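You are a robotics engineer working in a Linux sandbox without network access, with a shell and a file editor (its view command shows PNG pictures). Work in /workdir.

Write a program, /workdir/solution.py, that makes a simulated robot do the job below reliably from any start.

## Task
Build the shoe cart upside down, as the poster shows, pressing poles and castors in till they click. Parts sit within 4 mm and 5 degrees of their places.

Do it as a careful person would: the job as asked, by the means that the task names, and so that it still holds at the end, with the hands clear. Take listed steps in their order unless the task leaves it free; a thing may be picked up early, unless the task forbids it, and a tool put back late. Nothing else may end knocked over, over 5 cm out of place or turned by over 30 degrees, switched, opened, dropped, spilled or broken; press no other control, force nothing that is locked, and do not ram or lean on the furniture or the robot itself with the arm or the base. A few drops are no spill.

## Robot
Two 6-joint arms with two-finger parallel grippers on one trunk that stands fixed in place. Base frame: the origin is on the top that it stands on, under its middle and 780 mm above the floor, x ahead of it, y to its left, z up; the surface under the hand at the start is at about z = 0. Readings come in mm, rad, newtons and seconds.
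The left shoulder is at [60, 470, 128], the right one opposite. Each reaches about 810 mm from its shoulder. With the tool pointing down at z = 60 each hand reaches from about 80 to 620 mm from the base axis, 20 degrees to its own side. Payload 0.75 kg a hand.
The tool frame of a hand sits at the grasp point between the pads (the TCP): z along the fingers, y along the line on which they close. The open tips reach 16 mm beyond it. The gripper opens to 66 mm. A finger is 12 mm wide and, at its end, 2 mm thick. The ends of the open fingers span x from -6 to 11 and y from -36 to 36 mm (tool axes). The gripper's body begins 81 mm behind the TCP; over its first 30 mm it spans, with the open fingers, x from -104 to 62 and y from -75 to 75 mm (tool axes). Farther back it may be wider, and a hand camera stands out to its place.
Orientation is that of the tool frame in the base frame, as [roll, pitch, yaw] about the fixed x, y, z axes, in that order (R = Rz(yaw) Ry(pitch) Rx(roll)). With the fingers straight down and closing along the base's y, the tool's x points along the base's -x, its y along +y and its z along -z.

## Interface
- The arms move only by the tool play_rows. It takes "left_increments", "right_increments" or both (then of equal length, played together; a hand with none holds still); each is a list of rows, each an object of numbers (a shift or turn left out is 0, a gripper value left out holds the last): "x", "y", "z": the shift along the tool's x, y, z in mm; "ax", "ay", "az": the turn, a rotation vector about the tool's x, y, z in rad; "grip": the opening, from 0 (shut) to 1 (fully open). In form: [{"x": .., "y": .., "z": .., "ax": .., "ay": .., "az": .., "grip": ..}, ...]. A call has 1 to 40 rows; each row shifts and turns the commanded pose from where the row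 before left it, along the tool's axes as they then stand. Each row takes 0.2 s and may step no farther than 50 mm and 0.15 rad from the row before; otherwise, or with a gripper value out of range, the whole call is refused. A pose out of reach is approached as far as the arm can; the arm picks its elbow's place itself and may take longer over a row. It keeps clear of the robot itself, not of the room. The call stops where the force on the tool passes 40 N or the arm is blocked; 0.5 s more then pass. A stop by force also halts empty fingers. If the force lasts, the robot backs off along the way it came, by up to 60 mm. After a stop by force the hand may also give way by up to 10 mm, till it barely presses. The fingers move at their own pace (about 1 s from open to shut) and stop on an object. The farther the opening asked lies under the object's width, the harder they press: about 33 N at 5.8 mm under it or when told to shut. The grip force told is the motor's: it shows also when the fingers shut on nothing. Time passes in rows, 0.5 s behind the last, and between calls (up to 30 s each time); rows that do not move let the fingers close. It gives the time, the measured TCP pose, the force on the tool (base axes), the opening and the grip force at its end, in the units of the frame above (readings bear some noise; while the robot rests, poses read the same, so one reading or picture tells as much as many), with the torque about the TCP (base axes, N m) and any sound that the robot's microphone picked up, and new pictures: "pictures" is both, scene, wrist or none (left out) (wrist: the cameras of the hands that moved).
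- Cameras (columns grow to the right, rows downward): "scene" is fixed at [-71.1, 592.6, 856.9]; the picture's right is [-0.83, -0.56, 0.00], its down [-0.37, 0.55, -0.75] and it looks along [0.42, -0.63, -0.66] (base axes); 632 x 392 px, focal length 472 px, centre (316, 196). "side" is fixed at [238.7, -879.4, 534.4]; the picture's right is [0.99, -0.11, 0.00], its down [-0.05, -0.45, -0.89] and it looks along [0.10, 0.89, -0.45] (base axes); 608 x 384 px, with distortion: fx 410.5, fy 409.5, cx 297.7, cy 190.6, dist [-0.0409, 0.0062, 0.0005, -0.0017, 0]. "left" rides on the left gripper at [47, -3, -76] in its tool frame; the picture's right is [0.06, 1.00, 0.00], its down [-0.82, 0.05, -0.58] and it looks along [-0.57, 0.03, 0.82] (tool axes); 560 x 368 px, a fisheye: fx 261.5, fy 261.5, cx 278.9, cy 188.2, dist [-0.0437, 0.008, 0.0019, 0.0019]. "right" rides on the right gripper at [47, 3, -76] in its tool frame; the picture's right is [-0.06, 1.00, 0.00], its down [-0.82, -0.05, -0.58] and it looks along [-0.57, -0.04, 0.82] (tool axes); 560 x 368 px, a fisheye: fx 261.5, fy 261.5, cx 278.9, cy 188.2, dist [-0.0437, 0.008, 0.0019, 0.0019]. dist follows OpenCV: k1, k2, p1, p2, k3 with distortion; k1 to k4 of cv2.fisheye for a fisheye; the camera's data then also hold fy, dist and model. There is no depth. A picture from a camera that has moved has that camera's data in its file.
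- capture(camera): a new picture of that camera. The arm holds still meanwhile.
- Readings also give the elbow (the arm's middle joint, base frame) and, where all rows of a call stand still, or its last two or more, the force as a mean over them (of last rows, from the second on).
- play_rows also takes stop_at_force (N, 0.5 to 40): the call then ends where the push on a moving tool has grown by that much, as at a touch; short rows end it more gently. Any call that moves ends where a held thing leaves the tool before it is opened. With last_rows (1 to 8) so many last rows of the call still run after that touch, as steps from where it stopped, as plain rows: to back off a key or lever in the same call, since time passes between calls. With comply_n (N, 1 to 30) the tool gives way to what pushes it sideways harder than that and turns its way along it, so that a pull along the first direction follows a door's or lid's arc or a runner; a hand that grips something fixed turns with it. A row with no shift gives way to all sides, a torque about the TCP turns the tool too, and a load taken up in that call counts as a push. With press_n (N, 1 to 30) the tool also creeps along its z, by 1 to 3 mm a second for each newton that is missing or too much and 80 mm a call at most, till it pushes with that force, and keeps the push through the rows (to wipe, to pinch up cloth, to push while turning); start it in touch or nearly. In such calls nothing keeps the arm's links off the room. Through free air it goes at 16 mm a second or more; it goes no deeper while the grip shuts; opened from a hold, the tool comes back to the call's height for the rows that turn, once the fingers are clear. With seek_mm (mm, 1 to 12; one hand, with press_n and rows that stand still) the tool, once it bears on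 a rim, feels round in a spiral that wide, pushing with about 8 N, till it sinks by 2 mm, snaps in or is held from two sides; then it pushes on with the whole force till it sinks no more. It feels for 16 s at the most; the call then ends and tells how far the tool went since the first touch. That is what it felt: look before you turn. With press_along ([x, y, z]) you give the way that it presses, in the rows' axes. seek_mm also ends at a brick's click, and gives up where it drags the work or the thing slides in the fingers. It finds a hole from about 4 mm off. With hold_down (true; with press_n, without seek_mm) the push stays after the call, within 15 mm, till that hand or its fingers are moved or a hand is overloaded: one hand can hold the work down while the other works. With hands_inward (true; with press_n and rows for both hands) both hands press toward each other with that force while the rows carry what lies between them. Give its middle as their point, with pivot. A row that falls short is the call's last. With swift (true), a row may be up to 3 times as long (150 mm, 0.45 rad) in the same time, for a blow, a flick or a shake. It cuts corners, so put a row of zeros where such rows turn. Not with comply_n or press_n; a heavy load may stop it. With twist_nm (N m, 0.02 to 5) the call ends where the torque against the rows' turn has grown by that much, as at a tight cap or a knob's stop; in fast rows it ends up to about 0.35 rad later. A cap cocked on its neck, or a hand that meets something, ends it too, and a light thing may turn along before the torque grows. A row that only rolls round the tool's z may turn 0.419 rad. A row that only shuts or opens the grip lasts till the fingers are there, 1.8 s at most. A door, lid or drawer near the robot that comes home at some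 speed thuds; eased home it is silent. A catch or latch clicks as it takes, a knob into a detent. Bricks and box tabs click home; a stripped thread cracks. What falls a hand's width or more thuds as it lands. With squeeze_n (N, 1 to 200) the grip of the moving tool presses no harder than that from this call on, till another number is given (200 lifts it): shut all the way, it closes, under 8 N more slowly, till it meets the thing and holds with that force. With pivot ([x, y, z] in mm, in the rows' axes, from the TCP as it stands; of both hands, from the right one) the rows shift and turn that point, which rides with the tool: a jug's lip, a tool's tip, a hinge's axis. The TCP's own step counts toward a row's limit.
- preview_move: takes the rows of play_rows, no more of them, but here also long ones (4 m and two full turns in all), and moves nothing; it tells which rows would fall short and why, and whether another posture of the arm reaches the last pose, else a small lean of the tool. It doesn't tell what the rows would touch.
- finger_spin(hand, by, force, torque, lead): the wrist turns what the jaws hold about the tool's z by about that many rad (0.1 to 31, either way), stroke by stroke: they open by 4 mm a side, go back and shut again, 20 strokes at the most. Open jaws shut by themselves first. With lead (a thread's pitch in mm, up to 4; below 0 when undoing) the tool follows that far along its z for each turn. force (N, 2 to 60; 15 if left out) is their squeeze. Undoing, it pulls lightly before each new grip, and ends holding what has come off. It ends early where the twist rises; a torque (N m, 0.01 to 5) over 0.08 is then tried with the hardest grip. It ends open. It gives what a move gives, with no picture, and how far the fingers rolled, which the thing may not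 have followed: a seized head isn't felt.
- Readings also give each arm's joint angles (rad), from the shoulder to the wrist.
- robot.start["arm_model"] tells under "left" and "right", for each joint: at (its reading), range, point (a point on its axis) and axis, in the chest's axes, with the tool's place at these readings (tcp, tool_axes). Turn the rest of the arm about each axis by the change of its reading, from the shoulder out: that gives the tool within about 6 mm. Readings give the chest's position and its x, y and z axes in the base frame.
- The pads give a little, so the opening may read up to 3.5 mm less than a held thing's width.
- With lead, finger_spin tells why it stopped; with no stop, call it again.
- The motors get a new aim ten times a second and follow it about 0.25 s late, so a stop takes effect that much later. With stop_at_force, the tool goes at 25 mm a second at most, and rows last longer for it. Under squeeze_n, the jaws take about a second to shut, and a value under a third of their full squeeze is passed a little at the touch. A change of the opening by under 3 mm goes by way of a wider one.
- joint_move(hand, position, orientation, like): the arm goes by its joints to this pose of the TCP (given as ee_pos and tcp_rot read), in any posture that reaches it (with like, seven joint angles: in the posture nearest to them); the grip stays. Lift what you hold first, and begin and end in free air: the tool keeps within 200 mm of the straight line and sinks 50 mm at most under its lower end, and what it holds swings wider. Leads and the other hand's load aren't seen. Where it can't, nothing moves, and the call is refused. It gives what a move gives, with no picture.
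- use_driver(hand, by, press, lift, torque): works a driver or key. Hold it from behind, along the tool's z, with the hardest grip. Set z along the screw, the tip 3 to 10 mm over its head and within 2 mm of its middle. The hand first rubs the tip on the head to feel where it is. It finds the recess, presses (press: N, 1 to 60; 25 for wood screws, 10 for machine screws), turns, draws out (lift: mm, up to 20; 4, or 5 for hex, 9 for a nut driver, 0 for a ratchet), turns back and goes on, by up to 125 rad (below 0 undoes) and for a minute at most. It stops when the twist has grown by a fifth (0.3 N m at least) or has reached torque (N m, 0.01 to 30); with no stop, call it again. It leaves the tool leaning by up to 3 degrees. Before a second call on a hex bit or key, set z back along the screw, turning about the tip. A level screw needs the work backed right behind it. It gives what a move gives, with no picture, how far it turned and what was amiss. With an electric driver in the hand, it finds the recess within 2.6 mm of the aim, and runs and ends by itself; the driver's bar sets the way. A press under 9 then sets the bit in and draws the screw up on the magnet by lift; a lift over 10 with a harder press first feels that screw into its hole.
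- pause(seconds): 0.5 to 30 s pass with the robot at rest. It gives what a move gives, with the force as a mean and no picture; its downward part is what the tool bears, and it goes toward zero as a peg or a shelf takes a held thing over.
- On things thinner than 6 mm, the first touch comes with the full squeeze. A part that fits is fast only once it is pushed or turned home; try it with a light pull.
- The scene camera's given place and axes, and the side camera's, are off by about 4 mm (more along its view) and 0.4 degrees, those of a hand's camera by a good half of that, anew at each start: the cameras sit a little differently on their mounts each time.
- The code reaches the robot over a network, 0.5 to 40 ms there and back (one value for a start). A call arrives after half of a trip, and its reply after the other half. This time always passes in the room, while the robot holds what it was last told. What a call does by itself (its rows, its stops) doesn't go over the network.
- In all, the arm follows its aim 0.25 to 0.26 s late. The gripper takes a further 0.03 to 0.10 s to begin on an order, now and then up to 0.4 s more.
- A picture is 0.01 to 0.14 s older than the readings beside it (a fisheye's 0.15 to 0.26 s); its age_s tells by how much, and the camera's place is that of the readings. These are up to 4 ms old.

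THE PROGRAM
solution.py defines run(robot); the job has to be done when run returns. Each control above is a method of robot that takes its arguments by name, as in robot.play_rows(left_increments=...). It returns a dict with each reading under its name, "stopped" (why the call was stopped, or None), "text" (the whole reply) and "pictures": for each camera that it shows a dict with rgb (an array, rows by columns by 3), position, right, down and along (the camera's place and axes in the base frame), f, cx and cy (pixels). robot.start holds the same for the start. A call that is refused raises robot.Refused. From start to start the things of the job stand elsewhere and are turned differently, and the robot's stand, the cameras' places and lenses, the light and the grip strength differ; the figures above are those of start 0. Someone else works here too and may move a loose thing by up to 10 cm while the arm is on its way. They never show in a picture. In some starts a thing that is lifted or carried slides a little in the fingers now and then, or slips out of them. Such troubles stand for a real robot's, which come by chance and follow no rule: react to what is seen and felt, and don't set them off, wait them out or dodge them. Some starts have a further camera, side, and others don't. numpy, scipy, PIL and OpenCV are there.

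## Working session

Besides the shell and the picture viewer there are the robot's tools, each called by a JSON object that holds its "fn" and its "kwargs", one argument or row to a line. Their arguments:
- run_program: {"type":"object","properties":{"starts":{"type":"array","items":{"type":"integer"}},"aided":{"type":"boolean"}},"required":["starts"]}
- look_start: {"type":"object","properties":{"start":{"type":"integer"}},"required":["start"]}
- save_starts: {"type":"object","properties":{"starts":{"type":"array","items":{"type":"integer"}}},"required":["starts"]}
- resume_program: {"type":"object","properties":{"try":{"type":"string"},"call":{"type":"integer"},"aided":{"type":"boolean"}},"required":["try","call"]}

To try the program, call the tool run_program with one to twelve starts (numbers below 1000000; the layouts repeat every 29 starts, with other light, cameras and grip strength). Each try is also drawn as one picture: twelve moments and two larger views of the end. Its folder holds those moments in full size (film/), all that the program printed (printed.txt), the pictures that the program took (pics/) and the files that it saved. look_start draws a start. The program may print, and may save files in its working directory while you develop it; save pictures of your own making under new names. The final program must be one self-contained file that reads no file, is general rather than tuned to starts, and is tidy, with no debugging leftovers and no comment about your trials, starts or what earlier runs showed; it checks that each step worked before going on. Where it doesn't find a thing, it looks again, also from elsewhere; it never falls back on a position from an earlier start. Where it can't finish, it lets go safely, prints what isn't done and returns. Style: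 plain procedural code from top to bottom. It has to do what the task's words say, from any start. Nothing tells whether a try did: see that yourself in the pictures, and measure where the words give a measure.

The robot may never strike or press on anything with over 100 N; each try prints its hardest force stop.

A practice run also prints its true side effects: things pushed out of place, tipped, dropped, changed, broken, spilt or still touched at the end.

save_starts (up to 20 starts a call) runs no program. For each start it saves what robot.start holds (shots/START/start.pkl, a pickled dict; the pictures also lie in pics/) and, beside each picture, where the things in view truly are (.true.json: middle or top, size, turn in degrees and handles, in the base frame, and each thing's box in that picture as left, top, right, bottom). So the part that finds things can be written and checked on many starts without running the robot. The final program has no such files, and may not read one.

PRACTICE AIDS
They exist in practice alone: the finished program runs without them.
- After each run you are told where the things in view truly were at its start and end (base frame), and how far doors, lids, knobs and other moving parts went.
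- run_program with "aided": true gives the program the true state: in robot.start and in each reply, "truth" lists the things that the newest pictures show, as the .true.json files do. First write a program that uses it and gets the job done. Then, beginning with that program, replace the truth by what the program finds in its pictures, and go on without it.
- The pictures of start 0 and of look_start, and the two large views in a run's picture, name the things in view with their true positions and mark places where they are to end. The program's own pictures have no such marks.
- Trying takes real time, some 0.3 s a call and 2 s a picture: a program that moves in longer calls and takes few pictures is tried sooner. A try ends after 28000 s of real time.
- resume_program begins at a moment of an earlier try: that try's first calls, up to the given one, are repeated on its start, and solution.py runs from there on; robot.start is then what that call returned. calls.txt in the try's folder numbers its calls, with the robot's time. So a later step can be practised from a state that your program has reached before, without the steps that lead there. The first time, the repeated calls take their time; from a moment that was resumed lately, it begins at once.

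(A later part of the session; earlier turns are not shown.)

{"fn": "run_program", "kwargs": {
  "starts": [50,62,54,51,37,42],
  "aided": true
}}

```text
start 50: the program ran to its end; ended at 1501 s after 867 calls; force stops 0; side effects: none; picture: runs/033_start50/film.png
truly, at the start (base frame, mm): white cart shelf middle [385.0, 110.0, 17.0], turned -4.0 degrees; blue cart shelf middle [435.0, 293.0, 38.0], turned -16.0 degrees; castor sleeve middle [202.0, -124.0, 25.0], turned -34.0 degrees; castor sleeve middle [377.0, -128.0, 25.0], turned -121.0 degrees; castor sleeve middle [487.0, -120.0, 25.0], turned 130.0 degrees; castor sleeve middle [591.0, 84.0, 17.0], turned -2.0 degrees; cart pole middle [371.0, -165.0, 28.0], turned -89.0 degrees; castor middle [206.0, -32.0, 25.0], turned 91.0 degrees; cart pole middle [371.0, -205.0, 28.0], turned -89.0 degrees; castor middle [339.0, -66.0, 35.0], turned -89.0 degrees; cart pole middle [372.0, -245.0, 28.0], turned -89.0 degrees; castor middle [451.0, -47.0, 28.0], turned -166.0 degrees; cart pole middle [373.0, -285.0, 28.0], turned -89.0 degrees; castor middle [598.0, -72.0, 18.0], turned 112.0 degrees; second cart wheel pair middle [341.0, -66.0, 59.0], turned to -0.0 degrees (shut 0.0, open 360.0); cart parts board middle [371.0, -170.0, 14.0], turned -89.0 degrees
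truly, at the end (base frame, mm): white cart shelf middle [376.0, 109.0, 17.0], turned -4.0 degrees; blue cart shelf middle [376.0, 109.0, 285.0], turned 176.0 degrees; castor sleeve middle [218.0, 224.0, 319.0], turned 5.0 degrees; castor sleeve middle [203.0, 22.0, 319.0], turned -173.0 degrees; castor sleeve middle [534.0, -5.0, 319.0], turned 96.0 degrees; castor sleeve middle [550.0, 197.0, 319.0], turned -38.0 degrees; cart pole middle [550.0, 198.0, 162.0], turned 1.0 degrees; castor middle [218.0, 213.0, 343.0], turned 176.0 degrees; cart pole middle [203.0, 21.0, 162.0], turned -48.0 degrees; castor middle [206.0, 32.0, 343.0], turned -16.0 degrees; cart pole middle [218.0, 224.0, 162.0], turned -34.0 degrees; castor middle [539.0, 5.0, 343.0], turned -23.0 degrees; cart pole middle [535.0, -5.0, 162.0], turned 8.0 degrees; castor middle [553.0, 187.0, 343.0], turned -169.0 degrees; first cart wheel pair middle [218.0, 213.0, 367.0], turned to 5.4 degrees (shut 0.0, open 360.0); lid of the black polish middle [330.0, -480.0, 16.0], turned -115.0 degrees
truly, parts that move: second cart wheel pair turns from 0 (shut) to 360 (open) degrees: -0 at the start, -0.1 to 0.7 on the way, 0.7 at the end; third cart wheel pair turns from 0 (shut) to 360 (open) degrees: 0.5 at the start, -0 to 2.8 on the way, 1.1 at the end; first cart wheel pair turns from 0 (shut) to 360 (open) degrees: 7 at the start, 4.9 to 7.1 on the way, 5.4 at the end; fourth cart wheel pair turns from 0 (shut) to 360 (open) degrees: 5 at the start, 5 to 8.3 on the way, 8.3 at the end; spray bottle trigger turns from 0 (shut) to 20 (open) degrees: -0 at the start, -0 to -0 on the way, -0 at the end

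start 62: the program ran to its end; ended at 1888 s after 950 calls; force stops 0; side effects: none; picture: runs/033_start62/film.png
truly, at the start (base frame, mm): white cart shelf middle [382.0, 113.0, 17.0], turned -2.0 degrees; blue cart shelf middle [455.0, 290.0, 31.0], turned -9.0 degrees; castor sleeve middle [210.0, -25.0, 11.0], turned -170.0 degrees; castor sleeve middle [308.0, -133.0, 25.0], turned 55.0 degrees; castor sleeve middle [381.0, -136.0, 25.0], turned 38.0 degrees; castor sleeve middle [594.0, -137.0, 17.0], turned -150.0 degrees; cart pole middle [385.0, -174.0, 28.0], turned -90.0 degrees; castor middle [164.0, -99.0, 8.0], turned 99.0 degrees; cart pole middle [385.0, -214.0, 28.0], turned -90.0 degrees; castor middle [512.0, -39.0, 26.0], turned 90.0 degrees; cart pole middle [385.0, -254.0, 28.0], turned -90.0 degrees; castor middle [480.0, -133.0, 16.0], turned -89.0 degrees; cart pole middle [385.0, -294.0, 28.0], turned -90.0 degrees; castor middle [576.0, -30.0, 18.0], turned 52.0 degrees; cart parts board middle [385.0, -179.0, 14.0], turned -90.0 degrees; first cart wheel pair middle [145.0, -102.0, 23.0], turned to 7.9 degrees (shut 0.0, open 360.0)
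truly, at the end (base frame, mm): white cart shelf middle [375.0, 113.0, 17.0], turned -1.0 degrees; blue cart shelf middle [376.0, 359.0, 17.0], turned -2.0 degrees; castor sleeve middle [210.0, -23.0, 11.0], turned -170.0 degrees; castor sleeve middle [307.0, -134.0, 25.0], turned 55.0 degrees; castor sleeve middle [380.0, -137.0, 25.0], turned 38.0 degrees; castor sleeve middle [594.0, -137.0, 17.0], turned -150.0 degrees; cart pole middle [-52.0, -154.0, 8.0], turned -137.0 degrees; castor middle [164.0, -99.0, 8.0], turned 99.0 degrees; cart pole middle [543.0, 212.0, 162.0], turned 0.0 degrees; castor middle [532.0, -39.0, 25.0], turned 90.0 degrees; cart pole middle [211.0, 217.0, 162.0], turned 18.0 degrees; castor middle [480.0, -134.0, 16.0], turned -89.0 degrees; cart pole middle [540.0, 9.0, 162.0], turned -77.0 degrees; castor middle [578.0, -29.0, 18.0], turned 72.0 degrees; lid of the black polish middle [330.0, -480.0, 16.0], turned -115.0 degrees; tin of black shoe polish middle [330.0, -480.0, 8.0], turned -115.0 degrees
truly, parts that move: first cart wheel pair turns from 0 (shut) to 360 (open) degrees: 7.9 at the start, 7.9 to 7.9 on the way, 7.9 at the end; second cart wheel pair turns from 0 (shut) to 360 (open) degrees: 6.1 at the start, -18.4 to 7.6 on the way, -18.4 at the end; third cart wheel pair turns from 0 (shut) to 360 (open) degrees: -0.5 at the start, -0.5 to -0.5 on the way, -0.5 at the end; fourth cart wheel pair turns from 0 (shut) to 360 (open) degrees: 1.1 at the start, 1.1 to 1.4 on the way, 1.4 at the end; middle drawer of the bench slides from 0 (shut) to 360 (open) mm: 0 at the start, 0 to 0 on the way, 0 at the end; right drawer of the bench slides from 0 (shut) to 360 (open) mm: 0 at the start, 0 to 0 on the way, 0 at the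 end

start 54: the program ran to its end; ended at 1378 s after 782 calls; force stops 0; side effects: none; picture: runs/033_start54/film.png
truly, at the start (base frame, mm): white cart shelf middle [385.0, 55.0, 17.0], turned 0.0 degrees; blue cart shelf middle [385.0, 320.0, 17.0], turned 0.0 degrees; castor sleeve middle [389.0, -170.0, 25.0], turned -151.0 degrees; castor sleeve middle [152.0, -89.0, 11.0], turned 103.0 degrees; castor sleeve middle [581.0, -242.0, 17.0], turned -86.0 degrees; castor sleeve middle [441.0, -164.0, 25.0], turned 156.0 degrees; cart pole middle [385.0, -223.0, 28.0], turned -90.0 degrees; castor middle [188.0, -152.0, 18.0], turned -100.0 degrees; cart pole middle [385.0, -263.0, 28.0], turned -90.0 degrees; castor middle [490.0, -190.0, 26.0], turned -13.0 degrees; cart pole middle [385.0, -303.0, 28.0], turned -90.0 degrees; castor middle [586.0, -181.0, 8.0], turned -15.0 degrees; cart pole middle [385.0, -343.0, 28.0], turned -90.0 degrees; castor middle [724.0, -127.0, 44.0], turned -108.0 degrees; sponge middle [290.0, 550.0, 16.0]; first cart wheel pair middle [182.0, -129.0, 18.0], turned to -3.4 degrees (shut 0.0, open 360.0)
truly, at the end (base frame, mm): white cart shelf middle [383.0, 51.0, 17.0], turned 0.0 degrees; blue cart shelf middle [383.0, 51.0, 285.0], turned 180.0 degrees; castor sleeve middle [218.0, 154.0, 319.0], turned -71.0 degrees; castor sleeve middle [551.0, 151.0, 319.0], turned -169.0 degrees; castor sleeve middle [216.0, -48.0, 319.0], turned 3.0 degrees; castor sleeve middle [549.0, -51.0, 318.0], turned -134.0 degrees; cart pole middle [218.0, 154.0, 162.0], turned 8.0 degrees; castor middle [224.0, -56.0, 343.0], turned -135.0 degrees; cart pole middle [216.0, -49.0, 162.0], turned -79.0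 degrees; castor middle [215.0, 144.0, 343.0], turned 166.0 degrees; cart pole middle [549.0, -51.0, 162.0], turned -96.0 degrees; castor middle [555.0, -42.0, 343.0], turned -31.0 degrees; cart pole middle [551.0, 152.0, 162.0], turned -1.0 degrees; castor middle [554.0, 141.0, 343.0], turned -165.0 degrees; lid of the brown polish middle [280.0, -430.0, 16.0], turned -80.0 degrees; lid of the black polish middle [330.0, -530.0, 16.0], turned -115.0 degrees
truly, parts that move: first cart wheel pair turns from 0 (shut) to 360 (open) degrees: -3.4 at the start, -4.8 to -3.1 on the way, -4.8 at the end; second cart wheel pair turns from 0 (shut) to 360 (open) degrees: -2.5 at the start, -2.5 to 15.1 on the way, 13.7 at the end; third cart wheel pair turns from 0 (shut) to 360 (open) degrees: 4.9 at the start, 4.7 to 5.1 on the way, 5.1 at the end; fourth cart wheel pair turns from 0 (shut) to 360 (open) degrees: -18.1 at the start, -18.1 to -16.1 on the way, -17.3 at the end; spray bottle trigger turns from 0 (shut) to 20 (open) degrees: -0 at the start, -0 to -0 on the way, -0 at the end

start 51: the program ran to its end; ended at 1326 s after 790 calls; force stops 0; side effects: none; picture: runs/033_start51/film.png
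truly, at the start (base frame, mm): white cart shelf middle [349.0, 19.0, 21.0], turned 1.0 degrees; blue cart shelf middle [335.0, 270.0, 17.0], turned 0.0 degrees; castor sleeve middle [127.0, -181.0, 11.0], turned 90.0 degrees; castor sleeve middle [249.0, -186.0, 25.0], turned -51.0 degrees; castor sleeve middle [570.0, -65.0, 17.0], turned 82.0 degrees; castor sleeve middle [455.0, -194.0, 25.0], turned -93.0 degrees; cart pole middle [326.0, -235.0, 28.0], turned -93.0 degrees; castor middle [216.0, -130.0, 35.0], turned -92.0 degrees; cart pole middle [324.0, -275.0, 28.0], turned -93.0 degrees; castor middle [300.0, -134.0, 35.0], turned -93.0 degrees; cart pole middle [322.0, -315.0, 28.0], turned -93.0 degrees; castor middle [386.0, -123.0, 28.0], turned -158.0 degrees; cart pole middle [320.0, -355.0, 28.0], turned -93.0 degrees; castor middle [546.0, -154.0, 18.0], turned 76.0 degrees; spray bottle trigger middle [566.0, 462.0, 225.0], turned to -0.0 degrees (shut 0.0, open 20.0); sponge middle [240.0, 500.0, 16.0]
truly, at the end (base frame, mm): white cart shelf middle [346.0, 15.0, 21.0], turned 2.0 degrees; blue cart shelf middle [347.0, 24.0, 288.0], turned -178.0 degrees; castor sleeve middle [177.0, 121.0, 320.0], turned -42.0 degrees; castor sleeve middle [184.0, -82.0, 326.0], turned -126.0 degrees; castor sleeve middle [509.0, 133.0, 319.0], turned 54.0 degrees; castor sleeve middle [517.0, -70.0, 325.0], turned 179.0 degrees; cart pole middle [509.0, 127.0, 162.0], turned -53.0 degrees; castor middle [181.0, -92.0, 351.0], turned 167.0 degrees; cart pole middle [516.0, -76.0, 169.0], turned 1.0 degrees; castor middle [509.0, 122.0, 344.0], turned 179.0 degrees; cart pole middle [176.0, 115.0, 163.0], turned 33.0 degrees; castor middle [519.0,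 -59.0, 350.0], turned -15.0 degrees; cart pole middle [184.0, -88.0, 170.0], turned -71.0 degrees; castor middle [171.0, 112.0, 345.0], turned 150.0 degrees; lid of the brown polish middle [230.0, -480.0, 16.0], turned -80.0 degrees; sponge middle [240.0, 500.0, 16.0]
truly, parts that move: spray bottle trigger turns from 0 (shut) to 20 (open) degrees: -0 at the start, -0 to -0 on the way, -0 at the end; second cart wheel pair turns from 0 (shut) to 360 (open) degrees: -0 at the start, -1.3 to 0.1 on the way, -1.1 at the end; first cart wheel pair turns from 0 (shut) to 360 (open) degrees: -0 at the start, -0 to 1 on the way, 0.3 at the end; third cart wheel pair turns from 0 (shut) to 360 (open) degrees: -7.6 at the start, -7.6 to -3.6 on the way, -3.6 at the end; fourth cart wheel pair turns from 0 (shut) to 360 (open) degrees: -5.9 at the start, -5.9 to -3.7 on the way, -3.9 at the end; middle drawer of the bench slides from 0 (shut) to 360 (open) mm: 0 at the start, 0 to 0 on the way, 0 at the end

start 37: the program ran to its end; ended at 2603 s after 1480 calls; force stops 3, the hardest at 44 N; side effects: shoe brush tipped; spray tipped; polish black was pushed out of place; shoe brush was pushed out of place; spray was pushed out of place; picture: runs/033_start37/film.png
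truly, at the start (base frame, mm): white cart shelf middle [385.0, 5.0, 17.0], turned 0.0 degrees; blue cart shelf middle [385.0, 270.0, 17.0], turned 0.0 degrees; castor sleeve middle [256.0, -220.0, 25.0], turned -90.0 degrees; castor sleeve middle [177.0, -324.0, 11.0], turned -80.0 degrees; castor sleeve middle [606.0, -77.0, 17.0], turned 173.0 degrees; castor sleeve middle [644.0, -138.0, 17.0], turned -14.0 degrees; cart pole middle [384.0, -267.0, 28.0], turned -90.0 degrees; castor middle [268.0, -167.0, 35.0], turned -90.0 degrees; cart pole middle [384.0, -307.0, 28.0], turned -90.0 degrees; castor middle [353.0, -167.0, 35.0], turned -90.0 degrees; cart pole middle [384.0, -347.0, 28.0], turned -90.0 degrees; castor middle [172.0, -183.0, 31.0], turned 45.0 degrees; cart pole middle [384.0, -387.0, 28.0], turned -90.0 degrees; castor middle [595.0, -198.0, 8.0], turned 91.0 degrees; sponge middle [290.0, 500.0, 16.0]; spray bottle trigger middle [616.0, 463.0, 225.0], turned to -0.0 degrees (shut 0.0, open 20.0)
truly, at the end (base frame, mm): white cart shelf middle [405.0, 6.0, 17.0], turned -1.0 degrees; blue cart shelf middle [405.0, 6.0, 285.0], turned 179.0 degrees; castor sleeve middle [242.0, 112.0, 319.0], turned -153.0 degrees; castor sleeve middle [569.0, -99.0, 319.0], turned 109.0 degrees; castor sleeve middle [542.0, 64.0, 299.0], turned 150.0 degrees; castor sleeve middle [237.0, -90.0, 319.0], turned -56.0 degrees; cart pole middle [236.0, -91.0, 162.0], turned -94.0 degrees; castor middle [298.0, 260.0, 8.0], turned 130.0 degrees; cart pole middle [569.0, -99.0, 162.0], turned -92.0 degrees; castor middle [354.0, -153.0, 35.0], turned -88.0 degrees; cart pole middle [575.0, 104.0, 162.0], turned -62.0 degrees; castor middle [172.0, -183.0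, 31.0], turned 45.0 degrees; cart pole middle [242.0, 112.0, 162.0], turned 32.0 degrees; castor middle [595.0, -198.0, 8.0], turned 91.0 degrees; lid of the brown polish middle [280.0, -480.0, 16.0], turned -80.0 degrees; sponge middle [290.0, 500.0, 16.0]
truly, parts that move: spray bottle trigger turns from 0 (shut) to 20 (open) degrees: -0 at the start, -0 to -0 on the way, -0 at the end; second cart wheel pair turns from 0 (shut) to 360 (open) degrees: -0 at the start, -0 to -0 on the way, -0 at the end; first cart wheel pair turns from 0 (shut) to 360 (open) degrees: -0 at the start, -0 to 26.8 on the way, 26.8 at the end; fourth cart wheel pair turns from 0 (shut) to 360 (open) degrees: 25.5 at the start, 25.5 to 25.5 on the way, 25.5 at the end; third cart wheel pair turns from 0 (shut) to 360 (open) degrees: -35.1 at the start, -35.1 to -35.1 on the way, -35.1 at the end; middle drawer of the bench slides from 0 (shut) to 360 (open) mm: 0 at the start, 0 to 0 on the way, 0 at the end; right drawer of the bench slides from 0 (shut) to 360 (open) mm: 0 at the start, 0 to 0 on the way, 0 at the end

start 42: the program ran to its end; ended at 1274 s after 710 calls; force stops 4, the hardest at 49 N; side effects: none; picture: runs/033_start42/film.png
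truly, at the start (base frame, mm): white cart shelf middle [335.0, 8.0, 17.0], turned 1.0 degrees; blue cart shelf middle [335.0, 270.0, 17.0], turned 0.0 degrees; castor sleeve middle [423.0, -232.0, 25.0], turned -150.0 degrees; castor sleeve middle [293.0, -226.0, 25.0], turned -90.0 degrees; castor sleeve middle [523.0, -232.0, 17.0], turned 147.0 degrees; castor sleeve middle [549.0, -52.0, 17.0], turned 37.0 degrees; cart pole middle [335.0, -273.0, 28.0], turned -90.0 degrees; castor middle [219.0, -173.0, 35.0], turned -90.0 degrees; cart pole middle [335.0, -313.0, 28.0], turned -90.0 degrees; castor middle [145.0, -207.0, 8.0], turned 151.0 degrees; cart pole middle [335.0, -353.0, 28.0], turned -90.0 degrees; castor middle [553.0, -191.0, 8.0], turned -101.0 degrees; cart pole middle [335.0, -393.0, 28.0], turned -90.0 degrees; castor middle [385.0, -139.0, 26.0], turned -90.0 degrees; spray bottle trigger middle [566.0, 463.0, 225.0], turned to -0.0 degrees (shut 0.0, open 20.0); sponge middle [240.0, 500.0, 16.0]
truly, at the end (base frame, mm): white cart shelf middle [340.0, 15.0, 17.0], turned 2.0 degrees; blue cart shelf middle [335.0, 270.0, 17.0], turned 0.0 degrees; castor sleeve middle [423.0, -235.0, 25.0], turned -150.0 degrees; castor sleeve middle [292.0, -229.0, 25.0], turned -90.0 degrees; castor sleeve middle [523.0, -232.0, 17.0], turned 147.0 degrees; castor sleeve middle [120.0, -319.0, 17.0], turned -143.0 degrees; cart pole middle [510.0, -81.0, 162.0], turned -95.0 degrees; castor middle [220.0, -176.0, 35.0], turned -90.0 degrees; cart pole middle [426.0, -552.0, 35.0], turned 143.0 degrees; castor middle [145.0, -207.0, 8.0], turned 151.0 degrees; cart pole middle [502.0, 122.0, 162.0], turned -17.0 degrees; castor middle [553.0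, -191.0, 8.0], turned -101.0 degrees; cart pole middle [170.0, 110.0, 162.0], turned -61.0 degrees; castor middle [574.0, -362.0, 8.0], turned -65.0 degrees; spray bottle trigger middle [566.0, 463.0, 225.0], turned to -0.0 degrees (shut 0.0, open 20.0); lid of the brown polish middle [229.0, -479.0, 16.0], turned -80.0 degrees
truly, parts that move: spray bottle trigger turns from 0 (shut) to 20 (open) degrees: -0 at the start, -0 to -0 on the way, -0 at the end; first cart wheel pair turns from 0 (shut) to 360 (open) degrees: -0 at the start, -0 to -0 on the way, -0 at the end; fourth cart wheel pair turns from 0 (shut) to 360 (open) degrees: 3.8 at the start, -21.2 to 5.8 on the way, -21.2 at the end; third cart wheel pair turns from 0 (shut) to 360 (open) degrees: -12.4 at the start, -12.4 to -12.4 on the way, -12.4 at the end; second cart wheel pair turns from 0 (shut) to 360 (open) degrees: -11.7 at the start, -11.7 to -11.7 on the way, -11.7 at the end
```

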